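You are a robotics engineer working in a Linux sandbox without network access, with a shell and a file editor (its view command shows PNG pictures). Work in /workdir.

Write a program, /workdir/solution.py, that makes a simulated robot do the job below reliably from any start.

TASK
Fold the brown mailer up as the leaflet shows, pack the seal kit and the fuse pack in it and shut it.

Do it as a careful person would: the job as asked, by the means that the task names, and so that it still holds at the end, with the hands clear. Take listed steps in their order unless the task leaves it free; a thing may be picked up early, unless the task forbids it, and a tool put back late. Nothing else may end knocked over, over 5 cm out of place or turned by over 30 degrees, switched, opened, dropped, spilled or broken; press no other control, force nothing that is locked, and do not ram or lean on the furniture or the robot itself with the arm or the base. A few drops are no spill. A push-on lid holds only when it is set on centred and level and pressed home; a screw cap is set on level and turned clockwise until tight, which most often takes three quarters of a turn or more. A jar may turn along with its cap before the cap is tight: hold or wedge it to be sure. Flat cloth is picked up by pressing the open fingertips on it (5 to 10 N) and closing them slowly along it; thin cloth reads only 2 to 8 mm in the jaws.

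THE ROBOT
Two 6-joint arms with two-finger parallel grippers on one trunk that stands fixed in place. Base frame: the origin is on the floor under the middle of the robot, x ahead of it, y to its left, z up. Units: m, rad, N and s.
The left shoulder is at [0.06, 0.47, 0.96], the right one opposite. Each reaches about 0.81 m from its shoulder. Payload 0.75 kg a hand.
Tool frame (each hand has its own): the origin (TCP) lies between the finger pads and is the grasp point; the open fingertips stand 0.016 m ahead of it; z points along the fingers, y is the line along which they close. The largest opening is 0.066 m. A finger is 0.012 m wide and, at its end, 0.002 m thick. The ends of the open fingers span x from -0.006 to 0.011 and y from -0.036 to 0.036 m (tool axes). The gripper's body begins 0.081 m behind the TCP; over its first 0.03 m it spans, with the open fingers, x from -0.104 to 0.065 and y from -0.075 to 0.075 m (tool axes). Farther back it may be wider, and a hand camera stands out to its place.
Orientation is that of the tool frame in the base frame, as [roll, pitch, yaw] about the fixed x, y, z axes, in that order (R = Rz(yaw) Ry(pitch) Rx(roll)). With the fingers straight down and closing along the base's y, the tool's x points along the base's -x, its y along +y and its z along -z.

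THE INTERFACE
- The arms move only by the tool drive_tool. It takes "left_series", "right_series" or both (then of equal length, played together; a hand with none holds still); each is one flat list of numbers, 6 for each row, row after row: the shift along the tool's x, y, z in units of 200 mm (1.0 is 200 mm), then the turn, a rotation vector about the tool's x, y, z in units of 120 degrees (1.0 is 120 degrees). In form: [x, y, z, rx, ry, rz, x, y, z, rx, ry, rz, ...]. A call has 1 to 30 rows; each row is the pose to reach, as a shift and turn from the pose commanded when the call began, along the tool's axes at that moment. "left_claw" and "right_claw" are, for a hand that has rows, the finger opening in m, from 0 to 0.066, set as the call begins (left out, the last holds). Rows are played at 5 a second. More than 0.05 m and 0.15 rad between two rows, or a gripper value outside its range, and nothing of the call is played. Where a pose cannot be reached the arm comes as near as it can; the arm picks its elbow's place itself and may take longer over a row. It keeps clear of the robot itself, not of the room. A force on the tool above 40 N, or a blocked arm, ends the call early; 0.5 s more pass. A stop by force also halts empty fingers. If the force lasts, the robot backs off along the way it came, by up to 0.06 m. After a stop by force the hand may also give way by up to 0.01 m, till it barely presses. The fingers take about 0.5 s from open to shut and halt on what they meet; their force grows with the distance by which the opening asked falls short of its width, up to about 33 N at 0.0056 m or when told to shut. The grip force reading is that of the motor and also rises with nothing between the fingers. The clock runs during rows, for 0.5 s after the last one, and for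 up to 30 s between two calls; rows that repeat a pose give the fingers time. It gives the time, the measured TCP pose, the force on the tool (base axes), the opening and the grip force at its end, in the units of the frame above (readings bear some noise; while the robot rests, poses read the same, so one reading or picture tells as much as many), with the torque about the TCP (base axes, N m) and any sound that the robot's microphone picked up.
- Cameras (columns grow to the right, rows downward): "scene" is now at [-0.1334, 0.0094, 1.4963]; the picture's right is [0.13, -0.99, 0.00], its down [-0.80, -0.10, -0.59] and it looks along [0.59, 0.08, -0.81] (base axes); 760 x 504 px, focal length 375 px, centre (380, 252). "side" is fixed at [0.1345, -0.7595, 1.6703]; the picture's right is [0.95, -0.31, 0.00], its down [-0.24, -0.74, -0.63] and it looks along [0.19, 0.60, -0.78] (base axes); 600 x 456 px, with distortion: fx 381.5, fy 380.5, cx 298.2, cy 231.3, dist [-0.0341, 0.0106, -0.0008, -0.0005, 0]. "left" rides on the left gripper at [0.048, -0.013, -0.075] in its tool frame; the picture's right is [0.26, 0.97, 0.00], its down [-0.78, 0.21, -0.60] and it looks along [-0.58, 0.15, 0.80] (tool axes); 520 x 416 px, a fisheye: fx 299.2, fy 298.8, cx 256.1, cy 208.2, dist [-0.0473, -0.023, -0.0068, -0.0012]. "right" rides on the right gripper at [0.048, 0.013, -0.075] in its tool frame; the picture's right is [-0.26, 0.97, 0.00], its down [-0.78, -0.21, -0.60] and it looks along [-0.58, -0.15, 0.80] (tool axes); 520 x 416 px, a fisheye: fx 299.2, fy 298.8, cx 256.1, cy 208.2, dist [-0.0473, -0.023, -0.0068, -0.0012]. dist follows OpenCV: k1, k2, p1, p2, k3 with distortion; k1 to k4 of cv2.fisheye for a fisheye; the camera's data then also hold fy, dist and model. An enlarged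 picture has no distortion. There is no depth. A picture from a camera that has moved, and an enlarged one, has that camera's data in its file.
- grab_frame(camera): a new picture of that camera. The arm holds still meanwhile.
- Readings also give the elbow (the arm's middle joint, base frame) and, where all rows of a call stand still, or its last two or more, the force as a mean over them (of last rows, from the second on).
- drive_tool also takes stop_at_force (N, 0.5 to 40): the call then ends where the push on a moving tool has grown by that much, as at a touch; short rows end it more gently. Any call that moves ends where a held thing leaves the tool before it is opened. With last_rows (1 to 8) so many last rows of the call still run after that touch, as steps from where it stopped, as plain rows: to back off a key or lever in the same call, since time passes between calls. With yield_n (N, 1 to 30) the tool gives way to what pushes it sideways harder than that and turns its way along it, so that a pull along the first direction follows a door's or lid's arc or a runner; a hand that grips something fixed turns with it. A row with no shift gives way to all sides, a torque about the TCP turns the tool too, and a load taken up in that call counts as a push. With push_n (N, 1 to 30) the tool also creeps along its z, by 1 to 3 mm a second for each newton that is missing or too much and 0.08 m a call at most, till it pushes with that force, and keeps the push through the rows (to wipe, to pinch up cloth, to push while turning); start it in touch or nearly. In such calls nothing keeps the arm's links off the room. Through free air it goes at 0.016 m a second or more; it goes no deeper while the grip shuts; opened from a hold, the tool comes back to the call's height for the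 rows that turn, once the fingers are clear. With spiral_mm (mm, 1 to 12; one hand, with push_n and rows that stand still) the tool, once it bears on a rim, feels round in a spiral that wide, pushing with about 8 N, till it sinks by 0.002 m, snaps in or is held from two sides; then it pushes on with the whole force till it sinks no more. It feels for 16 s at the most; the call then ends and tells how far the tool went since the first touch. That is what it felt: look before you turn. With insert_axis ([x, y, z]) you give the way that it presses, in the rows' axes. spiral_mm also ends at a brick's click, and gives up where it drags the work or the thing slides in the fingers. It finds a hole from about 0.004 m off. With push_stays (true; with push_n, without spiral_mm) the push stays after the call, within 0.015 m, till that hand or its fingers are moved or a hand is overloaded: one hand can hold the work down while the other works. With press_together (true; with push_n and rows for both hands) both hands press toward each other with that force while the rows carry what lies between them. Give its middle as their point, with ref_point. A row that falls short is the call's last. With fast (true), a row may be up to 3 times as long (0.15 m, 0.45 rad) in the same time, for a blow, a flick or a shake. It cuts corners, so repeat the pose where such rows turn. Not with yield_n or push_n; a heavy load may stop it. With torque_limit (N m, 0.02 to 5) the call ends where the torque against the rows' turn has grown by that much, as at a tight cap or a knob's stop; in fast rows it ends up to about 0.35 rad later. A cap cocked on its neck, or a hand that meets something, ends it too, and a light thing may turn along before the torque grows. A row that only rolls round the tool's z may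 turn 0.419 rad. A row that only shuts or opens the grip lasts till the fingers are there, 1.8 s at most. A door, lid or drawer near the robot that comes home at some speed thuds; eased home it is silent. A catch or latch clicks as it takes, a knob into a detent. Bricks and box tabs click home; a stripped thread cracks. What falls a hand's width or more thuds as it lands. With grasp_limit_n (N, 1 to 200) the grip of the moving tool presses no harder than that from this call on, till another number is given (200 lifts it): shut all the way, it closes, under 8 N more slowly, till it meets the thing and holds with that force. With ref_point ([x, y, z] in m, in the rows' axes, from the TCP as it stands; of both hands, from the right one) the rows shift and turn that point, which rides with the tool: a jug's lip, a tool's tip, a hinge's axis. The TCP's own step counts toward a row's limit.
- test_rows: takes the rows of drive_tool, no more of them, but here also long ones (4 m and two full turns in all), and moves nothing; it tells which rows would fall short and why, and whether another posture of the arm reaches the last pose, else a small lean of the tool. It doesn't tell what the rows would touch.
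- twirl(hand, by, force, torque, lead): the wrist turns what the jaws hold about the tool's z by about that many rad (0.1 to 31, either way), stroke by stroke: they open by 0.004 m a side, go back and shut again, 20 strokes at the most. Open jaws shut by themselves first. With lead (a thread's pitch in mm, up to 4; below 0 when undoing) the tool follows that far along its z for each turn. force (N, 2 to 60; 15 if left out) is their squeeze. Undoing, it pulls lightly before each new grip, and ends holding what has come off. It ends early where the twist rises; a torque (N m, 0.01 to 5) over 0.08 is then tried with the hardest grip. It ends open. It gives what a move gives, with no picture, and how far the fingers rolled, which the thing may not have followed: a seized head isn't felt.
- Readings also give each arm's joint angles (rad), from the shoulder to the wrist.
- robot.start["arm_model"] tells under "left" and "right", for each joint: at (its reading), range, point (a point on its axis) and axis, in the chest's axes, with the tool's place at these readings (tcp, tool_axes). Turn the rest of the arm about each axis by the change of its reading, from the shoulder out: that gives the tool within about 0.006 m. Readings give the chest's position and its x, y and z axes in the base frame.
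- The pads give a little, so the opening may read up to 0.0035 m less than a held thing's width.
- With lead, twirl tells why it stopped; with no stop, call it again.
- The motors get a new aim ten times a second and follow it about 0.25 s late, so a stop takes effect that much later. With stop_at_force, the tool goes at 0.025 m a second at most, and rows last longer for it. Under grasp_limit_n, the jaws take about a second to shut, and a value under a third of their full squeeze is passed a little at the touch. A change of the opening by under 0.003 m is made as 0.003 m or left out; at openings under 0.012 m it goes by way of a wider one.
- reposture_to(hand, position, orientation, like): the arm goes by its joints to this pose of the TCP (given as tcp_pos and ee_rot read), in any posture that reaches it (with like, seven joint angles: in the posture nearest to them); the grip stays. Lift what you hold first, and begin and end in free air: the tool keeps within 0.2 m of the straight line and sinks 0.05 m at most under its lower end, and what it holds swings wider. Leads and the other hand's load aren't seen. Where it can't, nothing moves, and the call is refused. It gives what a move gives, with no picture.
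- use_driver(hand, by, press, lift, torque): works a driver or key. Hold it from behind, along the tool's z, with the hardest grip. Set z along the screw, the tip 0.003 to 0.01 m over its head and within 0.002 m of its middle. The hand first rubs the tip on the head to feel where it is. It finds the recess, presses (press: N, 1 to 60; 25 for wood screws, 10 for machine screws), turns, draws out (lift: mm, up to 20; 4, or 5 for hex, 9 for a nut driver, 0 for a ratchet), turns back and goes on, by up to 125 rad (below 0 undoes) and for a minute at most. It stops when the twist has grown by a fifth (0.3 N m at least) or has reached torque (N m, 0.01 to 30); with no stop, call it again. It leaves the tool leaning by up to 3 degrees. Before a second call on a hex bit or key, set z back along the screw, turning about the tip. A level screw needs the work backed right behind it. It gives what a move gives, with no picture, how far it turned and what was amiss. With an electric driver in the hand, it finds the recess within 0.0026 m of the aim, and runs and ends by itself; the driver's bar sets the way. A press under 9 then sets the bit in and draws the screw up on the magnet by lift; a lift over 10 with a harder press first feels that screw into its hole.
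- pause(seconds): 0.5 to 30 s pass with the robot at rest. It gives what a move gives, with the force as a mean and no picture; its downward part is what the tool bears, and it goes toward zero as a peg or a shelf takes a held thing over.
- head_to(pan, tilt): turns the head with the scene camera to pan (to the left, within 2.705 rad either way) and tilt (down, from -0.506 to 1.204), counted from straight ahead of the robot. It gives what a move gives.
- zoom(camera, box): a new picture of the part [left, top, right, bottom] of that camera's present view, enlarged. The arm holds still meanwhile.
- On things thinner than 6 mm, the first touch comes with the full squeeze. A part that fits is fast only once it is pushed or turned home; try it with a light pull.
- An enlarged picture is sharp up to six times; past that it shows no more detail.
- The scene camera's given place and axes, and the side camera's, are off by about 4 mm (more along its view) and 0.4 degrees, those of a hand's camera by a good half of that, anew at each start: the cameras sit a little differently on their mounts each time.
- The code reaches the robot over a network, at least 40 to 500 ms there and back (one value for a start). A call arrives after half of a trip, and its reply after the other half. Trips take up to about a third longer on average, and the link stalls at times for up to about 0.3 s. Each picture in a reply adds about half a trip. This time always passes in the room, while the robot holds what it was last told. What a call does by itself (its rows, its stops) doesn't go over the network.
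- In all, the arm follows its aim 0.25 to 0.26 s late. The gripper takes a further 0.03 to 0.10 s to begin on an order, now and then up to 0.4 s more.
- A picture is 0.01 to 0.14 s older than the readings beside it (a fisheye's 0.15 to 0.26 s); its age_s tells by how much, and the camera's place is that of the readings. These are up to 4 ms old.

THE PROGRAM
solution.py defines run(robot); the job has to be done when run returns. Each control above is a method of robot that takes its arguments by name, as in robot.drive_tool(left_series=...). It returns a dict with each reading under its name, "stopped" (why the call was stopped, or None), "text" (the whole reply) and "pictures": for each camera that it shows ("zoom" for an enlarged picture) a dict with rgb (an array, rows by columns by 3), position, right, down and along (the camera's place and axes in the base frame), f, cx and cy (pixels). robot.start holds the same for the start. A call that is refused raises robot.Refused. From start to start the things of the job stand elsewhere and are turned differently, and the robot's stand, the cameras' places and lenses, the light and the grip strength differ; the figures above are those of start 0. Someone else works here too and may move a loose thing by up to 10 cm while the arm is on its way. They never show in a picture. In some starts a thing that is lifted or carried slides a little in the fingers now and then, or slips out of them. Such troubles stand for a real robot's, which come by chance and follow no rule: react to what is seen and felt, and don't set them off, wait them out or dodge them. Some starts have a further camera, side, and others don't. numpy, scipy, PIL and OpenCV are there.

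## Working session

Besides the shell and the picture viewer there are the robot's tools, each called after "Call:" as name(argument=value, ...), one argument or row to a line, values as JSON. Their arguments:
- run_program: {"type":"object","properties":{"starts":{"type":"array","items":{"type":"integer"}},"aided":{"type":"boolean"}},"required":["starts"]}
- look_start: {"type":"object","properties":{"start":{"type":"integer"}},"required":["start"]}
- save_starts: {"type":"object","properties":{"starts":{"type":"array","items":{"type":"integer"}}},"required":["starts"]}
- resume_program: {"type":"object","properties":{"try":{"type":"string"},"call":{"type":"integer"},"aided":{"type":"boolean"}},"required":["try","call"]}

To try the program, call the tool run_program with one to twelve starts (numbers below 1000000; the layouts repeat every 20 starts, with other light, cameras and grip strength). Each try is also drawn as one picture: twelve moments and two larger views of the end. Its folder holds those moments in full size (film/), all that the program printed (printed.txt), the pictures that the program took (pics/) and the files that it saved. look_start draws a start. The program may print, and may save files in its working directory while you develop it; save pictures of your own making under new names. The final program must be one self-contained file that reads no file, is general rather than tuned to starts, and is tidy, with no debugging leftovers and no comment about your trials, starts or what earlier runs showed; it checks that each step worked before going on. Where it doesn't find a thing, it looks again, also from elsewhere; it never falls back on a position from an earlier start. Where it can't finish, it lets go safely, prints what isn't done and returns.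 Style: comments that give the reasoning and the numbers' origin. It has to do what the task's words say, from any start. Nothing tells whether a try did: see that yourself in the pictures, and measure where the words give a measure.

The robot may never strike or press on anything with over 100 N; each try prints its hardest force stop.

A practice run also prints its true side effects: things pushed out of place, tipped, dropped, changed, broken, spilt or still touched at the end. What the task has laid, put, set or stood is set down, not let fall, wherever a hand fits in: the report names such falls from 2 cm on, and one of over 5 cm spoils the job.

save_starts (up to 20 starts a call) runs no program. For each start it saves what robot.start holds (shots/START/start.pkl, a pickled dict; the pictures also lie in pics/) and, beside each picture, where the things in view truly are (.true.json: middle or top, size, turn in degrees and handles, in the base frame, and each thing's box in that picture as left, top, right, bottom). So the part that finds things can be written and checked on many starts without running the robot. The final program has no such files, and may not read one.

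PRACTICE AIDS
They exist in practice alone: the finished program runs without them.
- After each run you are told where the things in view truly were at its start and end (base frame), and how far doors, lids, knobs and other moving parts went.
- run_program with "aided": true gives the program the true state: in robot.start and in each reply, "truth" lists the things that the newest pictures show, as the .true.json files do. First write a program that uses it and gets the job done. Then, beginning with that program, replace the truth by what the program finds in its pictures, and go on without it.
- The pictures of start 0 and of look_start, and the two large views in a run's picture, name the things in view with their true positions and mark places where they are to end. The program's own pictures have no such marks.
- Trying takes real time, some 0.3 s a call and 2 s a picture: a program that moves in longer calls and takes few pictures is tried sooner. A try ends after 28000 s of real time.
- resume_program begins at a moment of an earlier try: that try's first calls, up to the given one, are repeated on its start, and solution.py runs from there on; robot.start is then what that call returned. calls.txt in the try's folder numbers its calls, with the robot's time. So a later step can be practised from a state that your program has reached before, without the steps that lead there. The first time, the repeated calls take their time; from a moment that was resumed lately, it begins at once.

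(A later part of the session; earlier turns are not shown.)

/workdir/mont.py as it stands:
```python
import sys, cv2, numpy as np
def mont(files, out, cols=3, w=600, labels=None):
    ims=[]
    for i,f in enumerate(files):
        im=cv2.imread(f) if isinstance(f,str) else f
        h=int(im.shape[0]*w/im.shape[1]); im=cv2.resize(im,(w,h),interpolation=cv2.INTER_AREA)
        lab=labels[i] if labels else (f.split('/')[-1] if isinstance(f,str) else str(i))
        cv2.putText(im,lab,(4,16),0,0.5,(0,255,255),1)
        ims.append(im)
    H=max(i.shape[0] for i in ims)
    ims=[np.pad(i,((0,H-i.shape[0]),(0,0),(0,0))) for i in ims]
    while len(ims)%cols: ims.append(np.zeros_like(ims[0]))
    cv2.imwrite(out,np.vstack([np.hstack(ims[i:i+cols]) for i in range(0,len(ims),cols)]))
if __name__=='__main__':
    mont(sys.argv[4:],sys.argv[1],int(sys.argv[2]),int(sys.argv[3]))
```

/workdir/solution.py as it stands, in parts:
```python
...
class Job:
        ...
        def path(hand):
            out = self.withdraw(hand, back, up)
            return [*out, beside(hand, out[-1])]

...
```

Call:
run_program(
  starts=[60,61,62,63,64,65,66,67,68,69,70,71],
)

```text
start 60: the program ran to its end; ended at 740 s after 334 calls; force stops 0; side effects: none; picture: runs/093_start60/film.png
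truly, at the start (base frame, m): brown mailer middle [0.342, 0.127, 0.741], turned -82.0 degrees; seal kit middle [0.592, 0.402, 0.749], turned -153.0 degrees; brown mailer inside top [0.346, 0.128, 0.743], turned -82.0 degrees; fuse pack middle [0.615, -0.2, 0.749], turned 79.0 degrees; brown mailer right wall top middle [0.366, -0.036, 0.741], turned to 0.0 degrees (shut 90.0, open 0.0); brown mailer right inner wall middle [0.371, -0.07, 0.741], turned to 0.0 degrees (shut 90.0, open 0.0); brown mailer right outer wall middle [0.361, -0.001, 0.741], turned to -0.0 degrees (shut 90.0, open 0.0); brown mailer right front ear middle [0.272, -0.005, 0.741], turned to -0.0 degrees (shut 90.0, open 0.0); brown mailer right back ear middle [0.448, 0.021, 0.741], turned to 0.0 degrees (shut 90.0, open 0.0); brown mailer front wall middle [0.253, 0.114, 0.741], turned to 0.0 degrees (shut 90.0, open 0.0); brown mailer back wall middle [0.432, 0.141, 0.741], turned to -0.0 degrees (shut 90.0, open 0.0); brown mailer right lid wing middle [0.537, 0.045, 0.741], turned to 0.0 degrees (shut 90.0, open 0.0); brown mailer left outer wall middle [0.323, 0.256, 0.741], turned to -0.0 degrees (shut 90.0, open 0.0); brown mailer left wall top middle [0.318, 0.291, 0.741], turned to 0.0 degrees (shut 90.0, open 0.0); brown mailer left back ear middle [0.413, 0.26, 0.741], turned to 0.0 degrees (shut 90.0, open 0.0); brown mailer left inner wall middle [0.313, 0.324, 0.741], turned to 0.0 degrees (shut 90.0, open 0.0)
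truly, at the end (base frame, m): brown mailer middle [0.418, 0.005, 0.741], turned -87.0 degrees; seal kit middle [0.418, 0.008, 0.752], turned -88.0 degrees; brown mailer inside top [0.422, 0.005, 0.743], turned -87.0 degrees; fuse pack middle [0.417, 0.002, 0.771], turned 92.0 degrees
truly, parts that move: brown mailer right wall top turns from 90 (shut) to 0 (open) degrees: 0 at the start, -0.4 to 99.4 on the way, 80.4 at the end; brown mailer right inner wall turns from 90 (shut) to 0 (open) degrees: 0 at the start, -0.1 to 110.5 on the way, 98.9 at the end; brown mailer right outer wall turns from 90 (shut) to 0 (open) degrees: -0 at the start, -0 to 90.5 on the way, 89.6 at the end; brown mailer right front ear turns from 90 (shut) to 0 (open) degrees: -0 at the start, -25.9 to 172 on the way, 89.5 at the end; brown mailer right back ear turns from 90 (shut) to 0 (open) degrees: 0 at the start, -28.5 to 157 on the way, 89.5 at the end; brown mailer front wall turns from 90 (shut) to 0 (open) degrees: 0 at the start, 0 to 147.4 on the way, 89.2 at the end; brown mailer back wall turns from 90 (shut) to 0 (open) degrees: -0 at the start, -0 to 117 on the way, 91.2 at the end; brown mailer right lid wing turns from 90 (shut) to 0 (open) degrees: 0 at the start, 0 to 93 on the way, 89 at the end
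The mailer is folded, packed and shut.

start 61: the program ran to its end; ended at 891 s after 337 calls; force stops 0; side effects: none; picture: runs/093_start61/film.png
truly, at the start (base frame, m): brown mailer middle [0.298, -0.002, 0.741], turned -114.0 degrees; seal kit middle [0.359, 0.281, 0.749], turned -19.0 degrees; brown mailer inside top [0.301, -0.004, 0.743], turned -114.0 degrees; fuse pack middle [0.522, -0.251, 0.749], turned -89.0 degrees; brown mailer left inner wall middle [0.379, 0.18, 0.741], turned to 0.0 degrees (shut 90.0, open 0.0); brown mailer left wall top middle [0.365, 0.148, 0.741], turned to 0.0 degrees (shut 90.0, open 0.0); brown mailer left outer wall middle [0.351, 0.116, 0.741], turned to -0.0 degrees (shut 90.0, open 0.0); brown mailer right back ear middle [0.33, -0.149, 0.741], turned to 0.0 degrees (shut 90.0, open 0.0); brown mailer left front ear middle [0.266, 0.145, 0.741], turned to -0.0 degrees (shut 90.0, open 0.0); brown mailer left back ear middle [0.429, 0.072, 0.741], turned to 0.0 degrees (shut 90.0, open 0.0); brown mailer right outer wall middle [0.245, -0.121, 0.741], turned to -0.0 degrees (shut 90.0, open 0.0); brown mailer right wall top middle [0.231, -0.153, 0.741], turned to 0.0 degrees (shut 90.0, open 0.0); brown mailer right lid wing middle [0.417, -0.176, 0.741], turned to 0.0 degrees (shut 90.0, open 0.0); brown mailer right inner wall middle [0.217, -0.184, 0.741], turned to 0.0 degrees (shut 90.0, open 0.0); brown mailer back wall middle [0.381, -0.039, 0.741], turned to -0.0 degrees (shut 90.0, open 0.0); brown mailer lid middle [0.462, -0.075, 0.741], turned to -0.0 degrees (shut 90.0, open 0.0)
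truly, at the end (base frame, m): brown mailer middle [0.41, 0.006, 0.741], turned -86.0 degrees; seal kit middle [0.409, 0.009, 0.752], turned -87.0 degrees; brown mailer inside top [0.414, 0.006, 0.743], turned -86.0 degrees; fuse pack middle [0.41, 0.004, 0.771], turned -86.0 degrees
truly, parts that move: brown mailer left inner wall turns from 90 (shut) to 0 (open) degrees: 0 at the start, 0 to 109.9 on the way, 99.2 at the end; brown mailer left wall top turns from 90 (shut) to 0 (open) degrees: 0 at the start, 0 to 98.9 on the way, 80 at the end; brown mailer left outer wall turns from 90 (shut) to 0 (open) degrees: -0 at the start, -0 to 99.5 on the way, 89.6 at the end; brown mailer right back ear turns from 90 (shut) to 0 (open) degrees: 0 at the start, -29 to 156.2 on the way, 89.5 at the end; brown mailer left front ear turns from 90 (shut) to 0 (open) degrees: -0 at the start, -23.8 to 137.8 on the way, 89.5 at the end; brown mailer left back ear turns from 90 (shut) to 0 (open) degrees: 0 at the start, -28.2 to 128 on the way, 89.5 at the end; brown mailer right outer wall turns from 90 (shut) to 0 (open) degrees: -0 at the start, -0.1 to 90.5 on the way, 89.6 at the end; brown mailer right wall top turns from 90 (shut) to 0 (open) degrees: 0 at the start, -0.1 to 99.1 on the way, 80.1 at the end
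The mailer is folded, packed and shut.

start 62: the program ran to its end; ended at 767 s after 320 calls; force stops 0; side effects: none; picture: runs/093_start62/film.png
truly, at the start (base frame, m): brown mailer middle [0.313, 0.0, 0.741], turned -109.0 degrees; seal kit middle [0.562, 0.228, 0.749], turned -3.0 degrees; brown mailer inside top [0.317, -0.001, 0.743], turned -109.0 degrees; fuse pack middle [0.493, -0.415, 0.749], turned 44.0 degrees; brown mailer left outer wall middle [0.355, 0.123, 0.741], turned to -0.0 degrees (shut 90.0, open 0.0); brown mailer left wall top middle [0.366, 0.156, 0.741], turned to 0.0 degrees (shut 90.0, open 0.0); brown mailer left front ear middle [0.267, 0.143, 0.741], turned to -0.0 degrees (shut 90.0, open 0.0); brown mailer left back ear middle [0.436, 0.086, 0.741], turned to 0.0 degrees (shut 90.0, open 0.0); brown mailer right back ear middle [0.359, -0.144, 0.741], turned to 0.0 degrees (shut 90.0, open 0.0); brown mailer left inner wall middle [0.377, 0.189, 0.741], turned to 0.0 degrees (shut 90.0, open 0.0); brown mailer front wall middle [0.228, 0.029, 0.741], turned to 0.0 degrees (shut 90.0, open 0.0); brown mailer right inner wall middle [0.25, -0.189, 0.741], turned to 0.0 degrees (shut 90.0, open 0.0); brown mailer back wall middle [0.399, -0.029, 0.741], turned to -0.0 degrees (shut 90.0, open 0.0); brown mailer right wall top middle [0.261, -0.156, 0.741], turned to 0.0 degrees (shut 90.0, open 0.0); brown mailer right lid wing middle [0.449, -0.162, 0.741], turned to 0.0 degrees (shut 90.0, open 0.0); brown mailer right outer wall middle [0.272, -0.123, 0.741], turned to -0.0 degrees (shut 90.0, open 0.0)
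truly, at the end (base frame, m): brown mailer middle [0.408, 0.0, 0.741], turned -85.0 degrees; seal kit middle [0.407, 0.0, 0.752], turned 95.0 degrees; brown mailer inside top [0.412, 0.001, 0.743], turned -85.0 degrees; fuse pack middle [0.408, 0.0, 0.771], turned 95.0 degrees; bolt holder middle [0.25, 0.845, 0.751], turned -90.0 degrees
truly, parts that move: brown mailer left outer wall turns from 90 (shut) to 0 (open) degrees: -0 at the start, -0 to 98.8 on the way, 89.6 at the end; brown mailer left wall top turns from 90 (shut) to 0 (open) degrees: 0 at the start, 0 to 99.6 on the way, 80.7 at the end; brown mailer left front ear turns from 90 (shut) to 0 (open) degrees: -0 at the start, -24 to 138.7 on the way, 89.5 at the end; brown mailer left back ear turns from 90 (shut) to 0 (open) degrees: 0 at the start, -28.9 to 125.8 on the way, 89.5 at the end; brown mailer right back ear turns from 90 (shut) to 0 (open) degrees: 0 at the start, -28.1 to 154.7 on the way, 89.5 at the end; brown mailer left inner wall turns from 90 (shut) to 0 (open) degrees: 0 at the start, -0.1 to 109.4 on the way, 98.5 at the end; brown mailer front wall turns from 90 (shut) to 0 (open) degrees: 0 at the start, 0 to 147.4 on the way, 89.1 at the end; brown mailer right inner wall turns from 90 (shut) to 0 (open) degrees: 0 at the start, -0.1 to 110.7 on the way, 98.9 at the end
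The mailer is folded, packed and shut.

start 63: the program ran to its end; ended at 762 s after 320 calls; force stops 0; side effects: none; picture: runs/093_start63/film.png
truly, at the start (base frame, m): brown mailer middle [0.366, 0.125, 0.741], turned -60.0 degrees; seal kit middle [0.357, 0.451, 0.749], turned 67.0 degrees; brown mailer inside top [0.369, 0.127, 0.743], turned -60.0 degrees; fuse pack middle [0.369, -0.286, 0.749], turned -44.0 degrees; brown mailer left outer wall middle [0.302, 0.238, 0.741], turned to -0.0 degrees (shut 90.0, open 0.0); brown mailer left back ear middle [0.384, 0.275, 0.741], turned to 0.0 degrees (shut 90.0, open 0.0); brown mailer left wall top middle [0.285, 0.269, 0.741], turned to 0.0 degrees (shut 90.0, open 0.0); brown mailer right front ear middle [0.348, -0.024, 0.741], turned to -0.0 degrees (shut 90.0, open 0.0); brown mailer left inner wall middle [0.268, 0.299, 0.741], turned to 0.0 degrees (shut 90.0, open 0.0); brown mailer left front ear middle [0.229, 0.187, 0.741], turned to -0.0 degrees (shut 90.0, open 0.0); brown mailer back wall middle [0.445, 0.17, 0.741], turned to -0.0 degrees (shut 90.0, open 0.0); brown mailer front wall middle [0.287, 0.081, 0.741], turned to 0.0 degrees (shut 90.0, open 0.0); brown mailer left lid wing middle [0.468, 0.31, 0.741], turned to 0.0 degrees (shut 90.0, open 0.0); brown mailer right outer wall middle [0.43, 0.012, 0.741], turned to -0.0 degrees (shut 90.0, open 0.0); brown mailer right wall top middle [0.447, -0.018, 0.741], turned to 0.0 degrees (shut 90.0, open 0.0); brown mailer right inner wall middle [0.464, -0.048, 0.741], turned to 0.0 degrees (shut 90.0, open 0.0)
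truly, at the end (base frame, m): brown mailer middle [0.409, -0.002, 0.741], turned -85.0 degrees; seal kit middle [0.408, -0.002, 0.752], turned 94.0 degrees; brown mailer inside top [0.413, -0.002, 0.743], turned -85.0 degrees; fuse pack middle [0.407, -0.004, 0.771], turned -85.0 degrees
truly, parts that move: brown mailer left outer wall turns from 90 (shut) to 0 (open) degrees: -0 at the start, -0 to 97.3 on the way, 89.6 at the end; brown mailer left back ear turns from 90 (shut) to 0 (open) degrees: 0 at the start, -29.1 to 126.6 on the way, 89.5 at the end; brown mailer left wall top turns from 90 (shut) to 0 (open) degrees: 0 at the start, 0 to 99.4 on the way, 80.9 at the end; brown mailer right front ear turns from 90 (shut) to 0 (open) degrees: -0 at the start, -25.2 to 172 on the way, 89.6 at the end; brown mailer left inner wall turns from 90 (shut) to 0 (open) degrees: 0 at the start, 0 to 109.7 on the way, 98.3 at the end; brown mailer left front ear turns from 90 (shut) to 0 (open) degrees: -0 at the start, -24.5 to 138.6 on the way, 89.5 at the end; brown mailer back wall turns from 90 (shut) to 0 (open) degrees: -0 at the start, -0 to 116.7 on the way, 91.2 at the end; brown mailer front wall turns from 90 (shut) to 0 (open) degrees: 0 at the start, 0 to 147.5 on the way, 89.2 at the end
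The mailer is folded, packed and shut.

start 64: the program ran to its end; ended at 727 s after 321 calls; force stops 0; side effects: none; picture: runs/093_start64/film.png
truly, at the start (base frame, m): brown mailer middle [0.33, 0.01, 0.741], turned -64.0 degrees; seal kit middle [0.354, 0.376, 0.749], turned 33.0 degrees; brown mailer inside top [0.333, 0.012, 0.743], turned -64.0 degrees; fuse pack middle [0.53, -0.116, 0.749], turned -173.0 degrees; brown mailer left back ear middle [0.357, 0.158, 0.741], turned to 0.0 degrees (shut 90.0, open 0.0); brown mailer left lid wing middle [0.443, 0.188, 0.741], turned to 0.0 degrees (shut 90.0, open 0.0); brown mailer front wall middle [0.249, -0.029, 0.741], turned to 0.0 degrees (shut 90.0, open 0.0); brown mailer left wall top middle [0.257, 0.159, 0.741], turned to 0.0 degrees (shut 90.0, open 0.0); brown mailer left inner wall middle [0.242, 0.189, 0.741], turned to 0.0 degrees (shut 90.0, open 0.0); brown mailer left outer wall middle [0.273, 0.127, 0.741], turned to -0.0 degrees (shut 90.0, open 0.0); brown mailer right front ear middle [0.303, -0.138, 0.741], turned to -0.0 degrees (shut 90.0, open 0.0); brown mailer right outer wall middle [0.387, -0.106, 0.741], turned to -0.0 degrees (shut 90.0, open 0.0); brown mailer back wall middle [0.411, 0.05, 0.741], turned to -0.0 degrees (shut 90.0, open 0.0); brown mailer right wall top middle [0.402, -0.138, 0.741], turned to 0.0 degrees (shut 90.0, open 0.0); brown mailer lid middle [0.491, 0.089, 0.741], turned to -0.0 degrees (shut 90.0, open 0.0); brown mailer left front ear middle [0.196, 0.08, 0.741], turned to -0.0 degrees (shut 90.0, open 0.0)
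truly, at the end (base frame, m): brown mailer middle [0.415, 0.001, 0.741], turned -87.0 degrees; seal kit middle [0.414, 0.004, 0.752], turned 93.0 degrees; brown mailer inside top [0.419, 0.001, 0.743], turned -87.0 degrees; fuse pack middle [0.413, -0.003, 0.771], turned 94.0 degrees
truly, parts that move: brown mailer left back ear turns from 90 (shut) to 0 (open) degrees: 0 at the start, -28.8 to 124 on the way, 89.5 at the end; brown mailer left lid wing turns from 90 (shut) to 0 (open) degrees: 0 at the start, 0 to 94.2 on the way, 89 at the end; brown mailer front wall turns from 90 (shut) to 0 (open) degrees: 0 at the start, 0 to 147.4 on the way, 89.2 at the end; brown mailer left wall top turns from 90 (shut) to 0 (open) degrees: 0 at the start, -0.1 to 98.5 on the way, 81 at the end; brown mailer left inner wall turns from 90 (shut) to 0 (open) degrees: 0 at the start, -0.2 to 110.9 on the way, 98.3 at the end; brown mailer left outer wall turns from 90 (shut) to 0 (open) degrees: -0 at the start, -0 to 96.3 on the way, 89.6 at the end; brown mailer right front ear turns from 90 (shut) to 0 (open) degrees: -0 at the start, -25.3 to 172 on the way, 89.5 at the end; brown mailer right outer wall turns from 90 (shut) to 0 (open) degrees: -0 at the start, -0 to 90.5 on the way, 89.6 at the end
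The mailer is folded, packed and shut.

start 65: the program ran to its end; ended at 732 s after 323 calls; force stops 0; side effects: none; picture: runs/093_start65/film.png
truly, at the start (base frame, m): brown mailer middle [0.34, -0.038, 0.741], turned -109.0 degrees; seal kit middle [0.382, 0.306, 0.749], turned -161.0 degrees; brown mailer inside top [0.344, -0.039, 0.743], turned -109.0 degrees; fuse pack middle [0.386, -0.385, 0.749], turned 60.0 degrees; brown mailer left front ear middle [0.294, 0.105, 0.741], turned to -0.0 degrees (shut 90.0, open 0.0); brown mailer left outer wall middle [0.382, 0.085, 0.741], turned to -0.0 degrees (shut 90.0, open 0.0); brown mailer left wall top middle [0.393, 0.118, 0.741], turned to 0.0 degrees (shut 90.0, open 0.0); brown mailer left inner wall middle [0.404, 0.151, 0.741], turned to 0.0 degrees (shut 90.0, open 0.0); brown mailer front wall middle [0.255, -0.009, 0.741], turned to 0.0 degrees (shut 90.0, open 0.0); brown mailer left back ear middle [0.464, 0.048, 0.741], turned to 0.0 degrees (shut 90.0, open 0.0); brown mailer right lid wing middle [0.476, -0.2, 0.741], turned to 0.0 degrees (shut 90.0, open 0.0); brown mailer right back ear middle [0.386, -0.181, 0.741], turned to 0.0 degrees (shut 90.0, open 0.0); brown mailer right inner wall middle [0.277, -0.227, 0.741], turned to 0.0 degrees (shut 90.0, open 0.0); brown mailer right wall top middle [0.288, -0.194, 0.741], turned to 0.0 degrees (shut 90.0, open 0.0); brown mailer back wall middle [0.426, -0.067, 0.741], turned to -0.0 degrees (shut 90.0, open 0.0); brown mailer right outer wall middle [0.299, -0.161, 0.741], turned to -0.0 degrees (shut 90.0, open 0.0)
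truly, at the end (base frame, m): brown mailer middle [0.411, 0.002, 0.741], turned -86.0 degrees; seal kit middle [0.41, 0.005, 0.752], turned -86.0 degrees; brown mailer inside top [0.415, 0.002, 0.743], turned -86.0 degrees; fuse pack middle [0.411, 0.0, 0.771], turned 94.0 degrees
truly, parts that move: brown mailer left front ear turns from 90 (shut) to 0 (open) degrees: -0 at the start, -24 to 141.9 on the way, 89.5 at the end; brown mailer left outer wall turns from 90 (shut) to 0 (open) degrees: -0 at the start, -0 to 98.2 on the way, 89.6 at the end; brown mailer left wall top turns from 90 (shut) to 0 (open) degrees: 0 at the start, 0 to 99.5 on the way, 80.8 at the end; brown mailer left inner wall turns from 90 (shut) to 0 (open) degrees: 0 at the start, -0.1 to 110.8 on the way, 98.4 at the end; brown mailer front wall turns from 90 (shut) to 0 (open) degrees: 0 at the start, 0 to 147.4 on the way, 89.2 at the end; brown mailer left back ear turns from 90 (shut) to 0 (open) degrees: 0 at the start, -29.5 to 125.7 on the way, 89.5 at the end; brown mailer right lid wing turns from 90 (shut) to 0 (open) degrees: 0 at the start, 0 to 92.9 on the way, 89 at the end; brown mailer right back ear turns from 90 (shut) to 0 (open) degrees: 0 at the start, -29.1 to 157.2 on the way, 89.5 at the end
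The mailer is folded, packed and shut.

start 66: the program ran to its end; ended at 771 s after 334 calls; force stops 0; side effects: none; picture: runs/093_start66/film.png
truly, at the start (base frame, m): brown mailer middle [0.343, -0.005, 0.741], turned -83.0 degrees; seal kit middle [0.539, 0.279, 0.749], turned 55.0 degrees; brown mailer inside top [0.347, -0.004, 0.743], turned -83.0 degrees; fuse pack middle [0.5, -0.23, 0.749], turned -88.0 degrees; brown mailer left back ear middle [0.416, 0.126, 0.741], turned to 0.0 degrees (shut 90.0, open 0.0); brown mailer left wall top middle [0.323, 0.159, 0.741], turned to 0.0 degrees (shut 90.0, open 0.0); brown mailer left outer wall middle [0.327, 0.124, 0.741], turned to -0.0 degrees (shut 90.0, open 0.0); brown mailer left inner wall middle [0.318, 0.193, 0.741], turned to 0.0 degrees (shut 90.0, open 0.0); brown mailer left lid wing middle [0.508, 0.127, 0.741], turned to 0.0 degrees (shut 90.0, open 0.0); brown mailer left front ear middle [0.239, 0.104, 0.741], turned to -0.0 degrees (shut 90.0, open 0.0); brown mailer back wall middle [0.433, 0.006, 0.741], turned to -0.0 degrees (shut 90.0, open 0.0); brown mailer right outer wall middle [0.359, -0.134, 0.741], turned to -0.0 degrees (shut 90.0, open 0.0); brown mailer right wall top middle [0.363, -0.169, 0.741], turned to 0.0 degrees (shut 90.0, open 0.0); brown mailer right front ear middle [0.269, -0.136, 0.741], turned to -0.0 degrees (shut 90.0, open 0.0); brown mailer lid middle [0.521, 0.017, 0.741], turned to -0.0 degrees (shut 90.0, open 0.0); brown mailer right inner wall middle [0.367, -0.203, 0.741], turned to 0.0 degrees (shut 90.0, open 0.0)
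truly, at the end (base frame, m): brown mailer middle [0.41, 0.004, 0.741], turned -86.0 degrees; seal kit middle [0.41, 0.005, 0.752], turned 95.0 degrees; brown mailer inside top [0.414, 0.004, 0.743], turned -86.0 degrees; fuse pack middle [0.409, 0.002, 0.771], turned -85.0 degrees
truly, parts that move: brown mailer left back ear turns from 90 (shut) to 0 (open) degrees: 0 at the start, -28.9 to 126.1 on the way, 89.5 at the end; brown mailer left wall top turns from 90 (shut) to 0 (open) degrees: 0 at the start, 0 to 99.5 on the way, 80.2 at the end; brown mailer left outer wall turns from 90 (shut) to 0 (open) degrees: -0 at the start, -0 to 98.7 on the way, 89.6 at the end; brown mailer left inner wall turns from 90 (shut) to 0 (open) degrees: 0 at the start, 0 to 110.8 on the way, 99 at the end; brown mailer left lid wing turns from 90 (shut) to 0 (open) degrees: 0 at the start, 0 to 93.9 on the way, 89 at the end; brown mailer left front ear turns from 90 (shut) to 0 (open) degrees: -0 at the start, -23.9 to 137.5 on the way, 89.5 at the end; brown mailer back wall turns from 90 (shut) to 0 (open) degrees: -0 at the start, -0 to 117.5 on the way, 91.2 at the end; brown mailer right outer wall turns from 90 (shut) to 0 (open) degrees: -0 at the start, -0 to 90.4 on the way, 89.6 at the end
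The mailer is folded, packed and shut.

start 67: the program ran to its end; ended at 793 s after 337 calls; force stops 0; side effects: none; picture: runs/093_start67/film.png
truly, at the start (base frame, m): brown mailer middle [0.255, 0.046, 0.741], turned -93.0 degrees; seal kit middle [0.406, 0.366, 0.749], turned -92.0 degrees; brown mailer inside top [0.259, 0.046, 0.743], turned -93.0 degrees; fuse pack middle [0.429, -0.212, 0.749], turned -117.0 degrees; brown mailer right back ear middle [0.338, -0.079, 0.741], turned to 0.0 degrees (shut 90.0, open 0.0); brown mailer back wall middle [0.345, 0.042, 0.741], turned to -0.0 degrees (shut 90.0, open 0.0); brown mailer right lid wing middle [0.429, -0.073, 0.741], turned to 0.0 degrees (shut 90.0, open 0.0); brown mailer right outer wall middle [0.248, -0.084, 0.741], turned to -0.0 degrees (shut 90.0, open 0.0); brown mailer lid middle [0.434, 0.037, 0.741], turned to -0.0 degrees (shut 90.0, open 0.0); brown mailer right wall top middle [0.246, -0.119, 0.741], turned to 0.0 degrees (shut 90.0, open 0.0); brown mailer right inner wall middle [0.245, -0.153, 0.741], turned to 0.0 degrees (shut 90.0, open 0.0); brown mailer left back ear middle [0.35, 0.163, 0.741], turned to 0.0 degrees (shut 90.0, open 0.0); brown mailer left outer wall middle [0.261, 0.176, 0.741], turned to -0.0 degrees (shut 90.0, open 0.0); brown mailer left wall top middle [0.263, 0.211, 0.741], turned to 0.0 degrees (shut 90.0, open 0.0); brown mailer left inner wall middle [0.265, 0.245, 0.741], turned to 0.0 degrees (shut 90.0, open 0.0); brown mailer right front ear middle [0.16, -0.071, 0.741], turned to -0.0 degrees (shut 90.0, open 0.0)
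truly, at the end (base frame, m): brown mailer middle [0.409, 0.0, 0.741], turned -87.0 degrees; seal kit middle [0.408, 0.002, 0.752], turned -87.0 degrees; brown mailer inside top [0.413, 0.0, 0.743], turned -87.0 degrees; fuse pack middle [0.408, -0.004, 0.771], turned -86.0 degrees
truly, parts that move: brown mailer right back ear turns from 90 (shut) to 0 (open) degrees: 0 at the start, -29.4 to 153.9 on the way, 89.5 at the end; brown mailer back wall turns from 90 (shut) to 0 (open) degrees: -0 at the start, -0 to 117 on the way, 91.2 at the end; brown mailer right lid wing turns from 90 (shut) to 0 (open) degrees: 0 at the start, 0 to 92.4 on the way, 89 at the end; brown mailer right outer wall turns from 90 (shut) to 0 (open) degrees: -0 at the start, -0 to 90.5 on the way, 89.6 at the end; brown mailer lid turns from 90 (shut) to 0 (open) degrees: -0 at the start, -45.3 to 91.1 on the way, 91.1 at the end; brown mailer right wall top turns from 90 (shut) to 0 (open) degrees: 0 at the start, -1.4 to 99.3 on the way, 80.2 at the end; brown mailer right inner wall turns from 90 (shut) to 0 (open) degrees: 0 at the start, -0.1 to 110.6 on the way, 99 at the end; brown mailer left back ear turns from 90 (shut) to 0 (open) degrees: 0 at the start, -29.1 to 124.8 on the way, 89.5 at the end
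The mailer is folded, packed and shut.

start 68: the program ran to its end; ended at 802 s after 353 calls; force stops 0; side effects: none; picture: runs/093_start68/film.png
truly, at the start (base frame, m): brown mailer middle [0.254, -0.029, 0.741], turned -66.0 degrees; seal kit middle [0.517, 0.317, 0.749], turned 60.0 degrees; brown mailer inside top [0.257, -0.027, 0.743], turned -66.0 degrees; fuse pack middle [0.529, -0.331, 0.749], turned 45.0 degrees; brown mailer left back ear middle [0.287, 0.118, 0.741], turned to 0.0 degrees (shut 90.0, open 0.0); brown mailer left lid wing middle [0.374, 0.145, 0.741], turned to 0.0 degrees (shut 90.0, open 0.0); brown mailer back wall middle [0.337, 0.008, 0.741], turned to -0.0 degrees (shut 90.0, open 0.0); brown mailer lid middle [0.418, 0.043, 0.741], turned to -0.0 degrees (shut 90.0, open 0.0); brown mailer left outer wall middle [0.201, 0.09, 0.741], turned to -0.0 degrees (shut 90.0, open 0.0); brown mailer left wall top middle [0.187, 0.122, 0.741], turned to 0.0 degrees (shut 90.0, open 0.0); brown mailer left inner wall middle [0.174, 0.154, 0.741], turned to 0.0 degrees (shut 90.0, open 0.0); brown mailer tuck flap middle [0.496, 0.077, 0.741], turned to -0.0 degrees (shut 90.0, open 0.0); brown mailer right outer wall middle [0.306, -0.148, 0.741], turned to -0.0 degrees (shut 90.0, open 0.0); brown mailer right front ear middle [0.221, -0.176, 0.741], turned to -0.0 degrees (shut 90.0, open 0.0); brown mailer right wall top middle [0.32, -0.18, 0.741], turned to 0.0 degrees (shut 90.0, open 0.0); brown mailer front wall middle [0.171, -0.065, 0.741], turned to 0.0 degrees (shut 90.0, open 0.0)
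truly, at the end (base frame, m): brown mailer middle [0.413, -0.002, 0.741], turned -86.0 degrees; seal kit middle [0.413, 0.001, 0.752], turned 93.0 degrees; brown mailer inside top [0.417, -0.002, 0.743], turned -86.0 degrees; fuse pack middle [0.412, -0.006, 0.771], turned 94.0 degrees; bolt holder middle [0.25, 0.895, 0.751], turned -90.0 degrees
truly, parts that move: brown mailer left back ear turns from 90 (shut) to 0 (open) degrees: 0 at the start, -29.7 to 123.8 on the way, 89.5 at the end; brown mailer left lid wing turns from 90 (shut) to 0 (open) degrees: 0 at the start, 0 to 93.1 on the way, 89 at the end; brown mailer back wall turns from 90 (shut) to 0 (open) degrees: -0 at the start, -0 to 117.6 on the way, 91.2 at the end; brown mailer lid turns from 90 (shut) to 0 (open) degrees: -0 at the start, -47.5 to 91.1 on the way, 91.1 at the end; brown mailer left outer wall turns from 90 (shut) to 0 (open) degrees: -0 at the start, -0 to 98.6 on the way, 89.6 at the end; brown mailer left wall top turns from 90 (shut) to 0 (open) degrees: 0 at the start, 0 to 99.5 on the way, 80.5 at the end; brown mailer left inner wall turns from 90 (shut) to 0 (open) degrees: 0 at the start, 0 to 110.2 on the way, 98.8 at the end; brown mailer tuck flap turns from 90 (shut) to 0 (open) degrees: -0 at the start, -0 to 121.9 on the way, 88.5 at the end
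Trouble: the seal kit has been moved
The mailer is folded, packed and shut.

start 69: the program ran to its end; ended at 822 s after 356 calls; force stops 0; side effects: none; picture: runs/093_start69/film.png
truly, at the start (base frame, m): brown mailer middle [0.305, 0.026, 0.741], turned -87.0 degrees; seal kit middle [0.524, 0.311, 0.749], turned -143.0 degrees; brown mailer inside top [0.309, 0.026, 0.743], turned -87.0 degrees; fuse pack middle [0.54, -0.284, 0.749], turned -165.0 degrees; brown mailer left back ear middle [0.387, 0.152, 0.741], turned to 0.0 degrees (shut 90.0, open 0.0); brown mailer left lid wing middle [0.479, 0.147, 0.741], turned to 0.0 degrees (shut 90.0, open 0.0); brown mailer left inner wall middle [0.293, 0.225, 0.741], turned to 0.0 degrees (shut 90.0, open 0.0); brown mailer left wall top middle [0.295, 0.191, 0.741], turned to 0.0 degrees (shut 90.0, open 0.0); brown mailer left outer wall middle [0.298, 0.156, 0.741], turned to -0.0 degrees (shut 90.0, open 0.0); brown mailer lid middle [0.484, 0.037, 0.741], turned to -0.0 degrees (shut 90.0, open 0.0); brown mailer back wall middle [0.396, 0.032, 0.741], turned to -0.0 degrees (shut 90.0, open 0.0); brown mailer right outer wall middle [0.313, -0.104, 0.741], turned to -0.0 degrees (shut 90.0, open 0.0); brown mailer right front ear middle [0.223, -0.1, 0.741], turned to -0.0 degrees (shut 90.0, open 0.0); brown mailer tuck flap middle [0.57, 0.042, 0.741], turned to -0.0 degrees (shut 90.0, open 0.0); brown mailer right wall top middle [0.315, -0.138, 0.741], turned to 0.0 degrees (shut 90.0, open 0.0); brown mailer left front ear middle [0.209, 0.142, 0.741], turned to -0.0 degrees (shut 90.0, open 0.0)
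truly, at the end (base frame, m): brown mailer middle [0.412, 0.006, 0.741], turned -87.0 degrees; seal kit middle [0.41, 0.007, 0.752], turned -87.0 degrees; brown mailer inside top [0.416, 0.006, 0.743], turned -87.0 degrees; fuse pack middle [0.411, 0.004, 0.771], turned -87.0 degrees
truly, parts that move: brown mailer left back ear turns from 90 (shut) to 0 (open) degrees: 0 at the start, -29.2 to 126 on the way, 89.5 at the end; brown mailer left lid wing turns from 90 (shut) to 0 (open) degrees: 0 at the start, 0 to 94.1 on the way, 89 at the end; brown mailer left inner wall turns from 90 (shut) to 0 (open) degrees: 0 at the start, 0 to 111 on the way, 98.7 at the end; brown mailer left wall top turns from 90 (shut) to 0 (open) degrees: 0 at the start, 0 to 99.6 on the way, 80.5 at the end; brown mailer left outer wall turns from 90 (shut) to 0 (open) degrees: -0 at the start, -0 to 98.3 on the way, 89.6 at the end; brown mailer lid turns from 90 (shut) to 0 (open) degrees: -0 at the start, -46 to 91.1 on the way, 91.1 at the end; brown mailer back wall turns from 90 (shut) to 0 (open) degrees: -0 at the start, -0 to 116.8 on the way, 91.2 at the end; brown mailer right outer wall turns from 90 (shut) to 0 (open) degrees: -0 at the start, -0 to 90.6 on the way, 89.6 at the end
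Trouble: the fuse pack has been moved
The mailer is folded, packed and shut.

start 70: the program ran to its end; ended at 757 s after 335 calls; force stops 0; side effects: none; picture: runs/093_start70/film.png
truly, at the start (base frame, m): brown mailer middle [0.287, -0.03, 0.741], turned -86.0 degrees; seal kit middle [0.477, 0.238, 0.749], turned -106.0 degrees; brown mailer inside top [0.291, -0.03, 0.743], turned -86.0 degrees; fuse pack middle [0.519, -0.291, 0.749], turned 26.0 degrees; brown mailer left back ear middle [0.366, 0.098, 0.741], turned to 0.0 degrees (shut 90.0, open 0.0); brown mailer left lid wing middle [0.458, 0.094, 0.741], turned to 0.0 degrees (shut 90.0, open 0.0); brown mailer left inner wall middle [0.271, 0.169, 0.741], turned to 0.0 degrees (shut 90.0, open 0.0); brown mailer left wall top middle [0.274, 0.134, 0.741], turned to 0.0 degrees (shut 90.0, open 0.0); brown mailer left outer wall middle [0.277, 0.1, 0.741], turned to -0.0 degrees (shut 90.0, open 0.0); brown mailer back wall middle [0.377, -0.023, 0.741], turned to -0.0 degrees (shut 90.0, open 0.0); brown mailer lid middle [0.466, -0.016, 0.741], turned to -0.0 degrees (shut 90.0, open 0.0); brown mailer right outer wall middle [0.297, -0.16, 0.741], turned to -0.0 degrees (shut 90.0, open 0.0); brown mailer left front ear middle [0.188, 0.084, 0.741], turned to -0.0 degrees (shut 90.0, open 0.0); brown mailer right back ear middle [0.385, -0.144, 0.741], turned to 0.0 degrees (shut 90.0, open 0.0); brown mailer right wall top middle [0.299, -0.194, 0.741], turned to 0.0 degrees (shut 90.0, open 0.0); brown mailer right inner wall middle [0.302, -0.229, 0.741], turned to 0.0 degrees (shut 90.0, open 0.0)
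truly, at the end (base frame, m): brown mailer middle [0.411, -0.002, 0.741], turned -86.0 degrees; seal kit middle [0.406, 0.0, 0.752], turned -87.0 degrees; brown mailer inside top [0.415, -0.002, 0.743], turned -86.0 degrees; fuse pack middle [0.407, -0.004, 0.771], turned 93.0 degrees
truly, parts that move: brown mailer left back ear turns from 90 (shut) to 0 (open) degrees: 0 at the start, -28.8 to 127.9 on the way, 89.5 at the end; brown mailer left lid wing turns from 90 (shut) to 0 (open) degrees: 0 at the start, 0 to 94.6 on the way, 89 at the end; brown mailer left inner wall turns from 90 (shut) to 0 (open) degrees: 0 at the start, -0.2 to 111.3 on the way, 98.5 at the end; brown mailer left wall top turns from 90 (shut) to 0 (open) degrees: 0 at the start, -0.1 to 99 on the way, 80.7 at the end; brown mailer left outer wall turns from 90 (shut) to 0 (open) degrees: -0 at the start, -0 to 98.4 on the way, 89.6 at the end; brown mailer back wall turns from 90 (shut) to 0 (open) degrees: -0 at the start, -0 to 117.1 on the way, 91.2 at the end; brown mailer lid turns from 90 (shut) to 0 (open) degrees: -0 at the start, -45.4 to 91.1 on the way, 91.1 at the end; brown mailer right outer wall turns from 90 (shut) to 0 (open) degrees: -0 at the start, -0 to 90.5 on the way, 89.6 at the end
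The mailer is folded, packed and shut.

start 71: the program ran to its end; ended at 734 s after 335 calls; force stops 0; side effects: none; picture: runs/093_start71/film.png
truly, at the start (base frame, m): brown mailer middle [0.266, 0.01, 0.741], turned -118.0 degrees; seal kit middle [0.43, 0.32, 0.749], turned 166.0 degrees; brown mailer inside top [0.269, 0.008, 0.743], turned -118.0 degrees; fuse pack middle [0.39, -0.282, 0.749], turned -93.0 degrees; brown mailer right back ear middle [0.287, -0.139, 0.741], turned to 0.0 degrees (shut 90.0, open 0.0); brown mailer right lid wing middle [0.372, -0.172, 0.741], turned to 0.0 degrees (shut 90.0, open 0.0); brown mailer back wall middle [0.345, -0.033, 0.741], turned to -0.0 degrees (shut 90.0, open 0.0); brown mailer left inner wall middle [0.36, 0.185, 0.741], turned to 0.0 degrees (shut 90.0, open 0.0); brown mailer left wall top middle [0.344, 0.155, 0.741], turned to 0.0 degrees (shut 90.0, open 0.0); brown mailer lid middle [0.424, -0.075, 0.741], turned to -0.0 degrees (shut 90.0, open 0.0); brown mailer left outer wall middle [0.327, 0.125, 0.741], turned to -0.0 degrees (shut 90.0, open 0.0); brown mailer right outer wall middle [0.204, -0.104, 0.741], turned to -0.0 degrees (shut 90.0, open 0.0); brown mailer left back ear middle [0.402, 0.075, 0.741], turned to 0.0 degrees (shut 90.0, open 0.0); brown mailer right wall top middle [0.187, -0.135, 0.741], turned to 0.0 degrees (shut 90.0, open 0.0); brown mailer left front ear middle [0.245, 0.159, 0.741], turned to -0.0 degrees (shut 90.0, open 0.0); brown mailer tuck flap middle [0.499, -0.115, 0.741], turned to -0.0 degrees (shut 90.0, open 0.0)
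truly, at the end (base frame, m): brown mailer middle [0.408, -0.003, 0.741], turned -84.0 degrees; seal kit middle [0.404, -0.002, 0.752], turned 96.0 degrees; brown mailer inside top [0.412, -0.002, 0.743], turned -84.0 degrees; fuse pack middle [0.407, -0.005, 0.771], turned -84.0 degrees
truly, parts that move: brown mailer right back ear turns from 90 (shut) to 0 (open) degrees: 0 at the start, -29.9 to 154.6 on the way, 89.5 at the end; brown mailer right lid wing turns from 90 (shut) to 0 (open) degrees: 0 at the start, 0 to 94 on the way, 89 at the end; brown mailer back wall turns from 90 (shut) to 0 (open) degrees: -0 at the start, -0 to 116.9 on the way, 91.2 at the end; brown mailer left inner wall turns from 90 (shut) to 0 (open) degrees: 0 at the start, 0 to 109.8 on the way, 98.9 at the end; brown mailer left wall top turns from 90 (shut) to 0 (open) degrees: 0 at the start, 0 to 99.3 on the way, 80.4 at the end; brown mailer lid turns from 90 (shut) to 0 (open) degrees: -0 at the start, -46 to 88.7 on the way, 88.7 at the end; brown mailer left outer wall turns from 90 (shut) to 0 (open) degrees: -0 at the start, -0 to 98.3 on the way, 89.6 at the end; brown mailer right outer wall turns from 90 (shut) to 0 (open) degrees: -0 at the start, -0 to 90.5 on the way, 89.6 at the end
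The mailer is folded, packed and shut.
```

```bash
cd /workdir && cp solution.py bak/solution_093.py && cat > tmp/ends.py <<'EOF'
import sys,glob,cv2,numpy as np
sys.path.insert(0,'/workdir')
from mont import mont
I=[];L=[]
for D in sorted(glob.glob('/workdir/runs/%s_*'%sys.argv[1])):
    f=sorted(glob.glob(D+'/pics/*_zoom.png'))[-2]; I.append(cv2.imread(f)[20:420,60:700].copy()); L.append(D.split('_')[-1])
mont(I,'/workdir/tmp/a.png',4,420,L)
EOF
python tmp/ends.py 093
```

```text
(no output)
```

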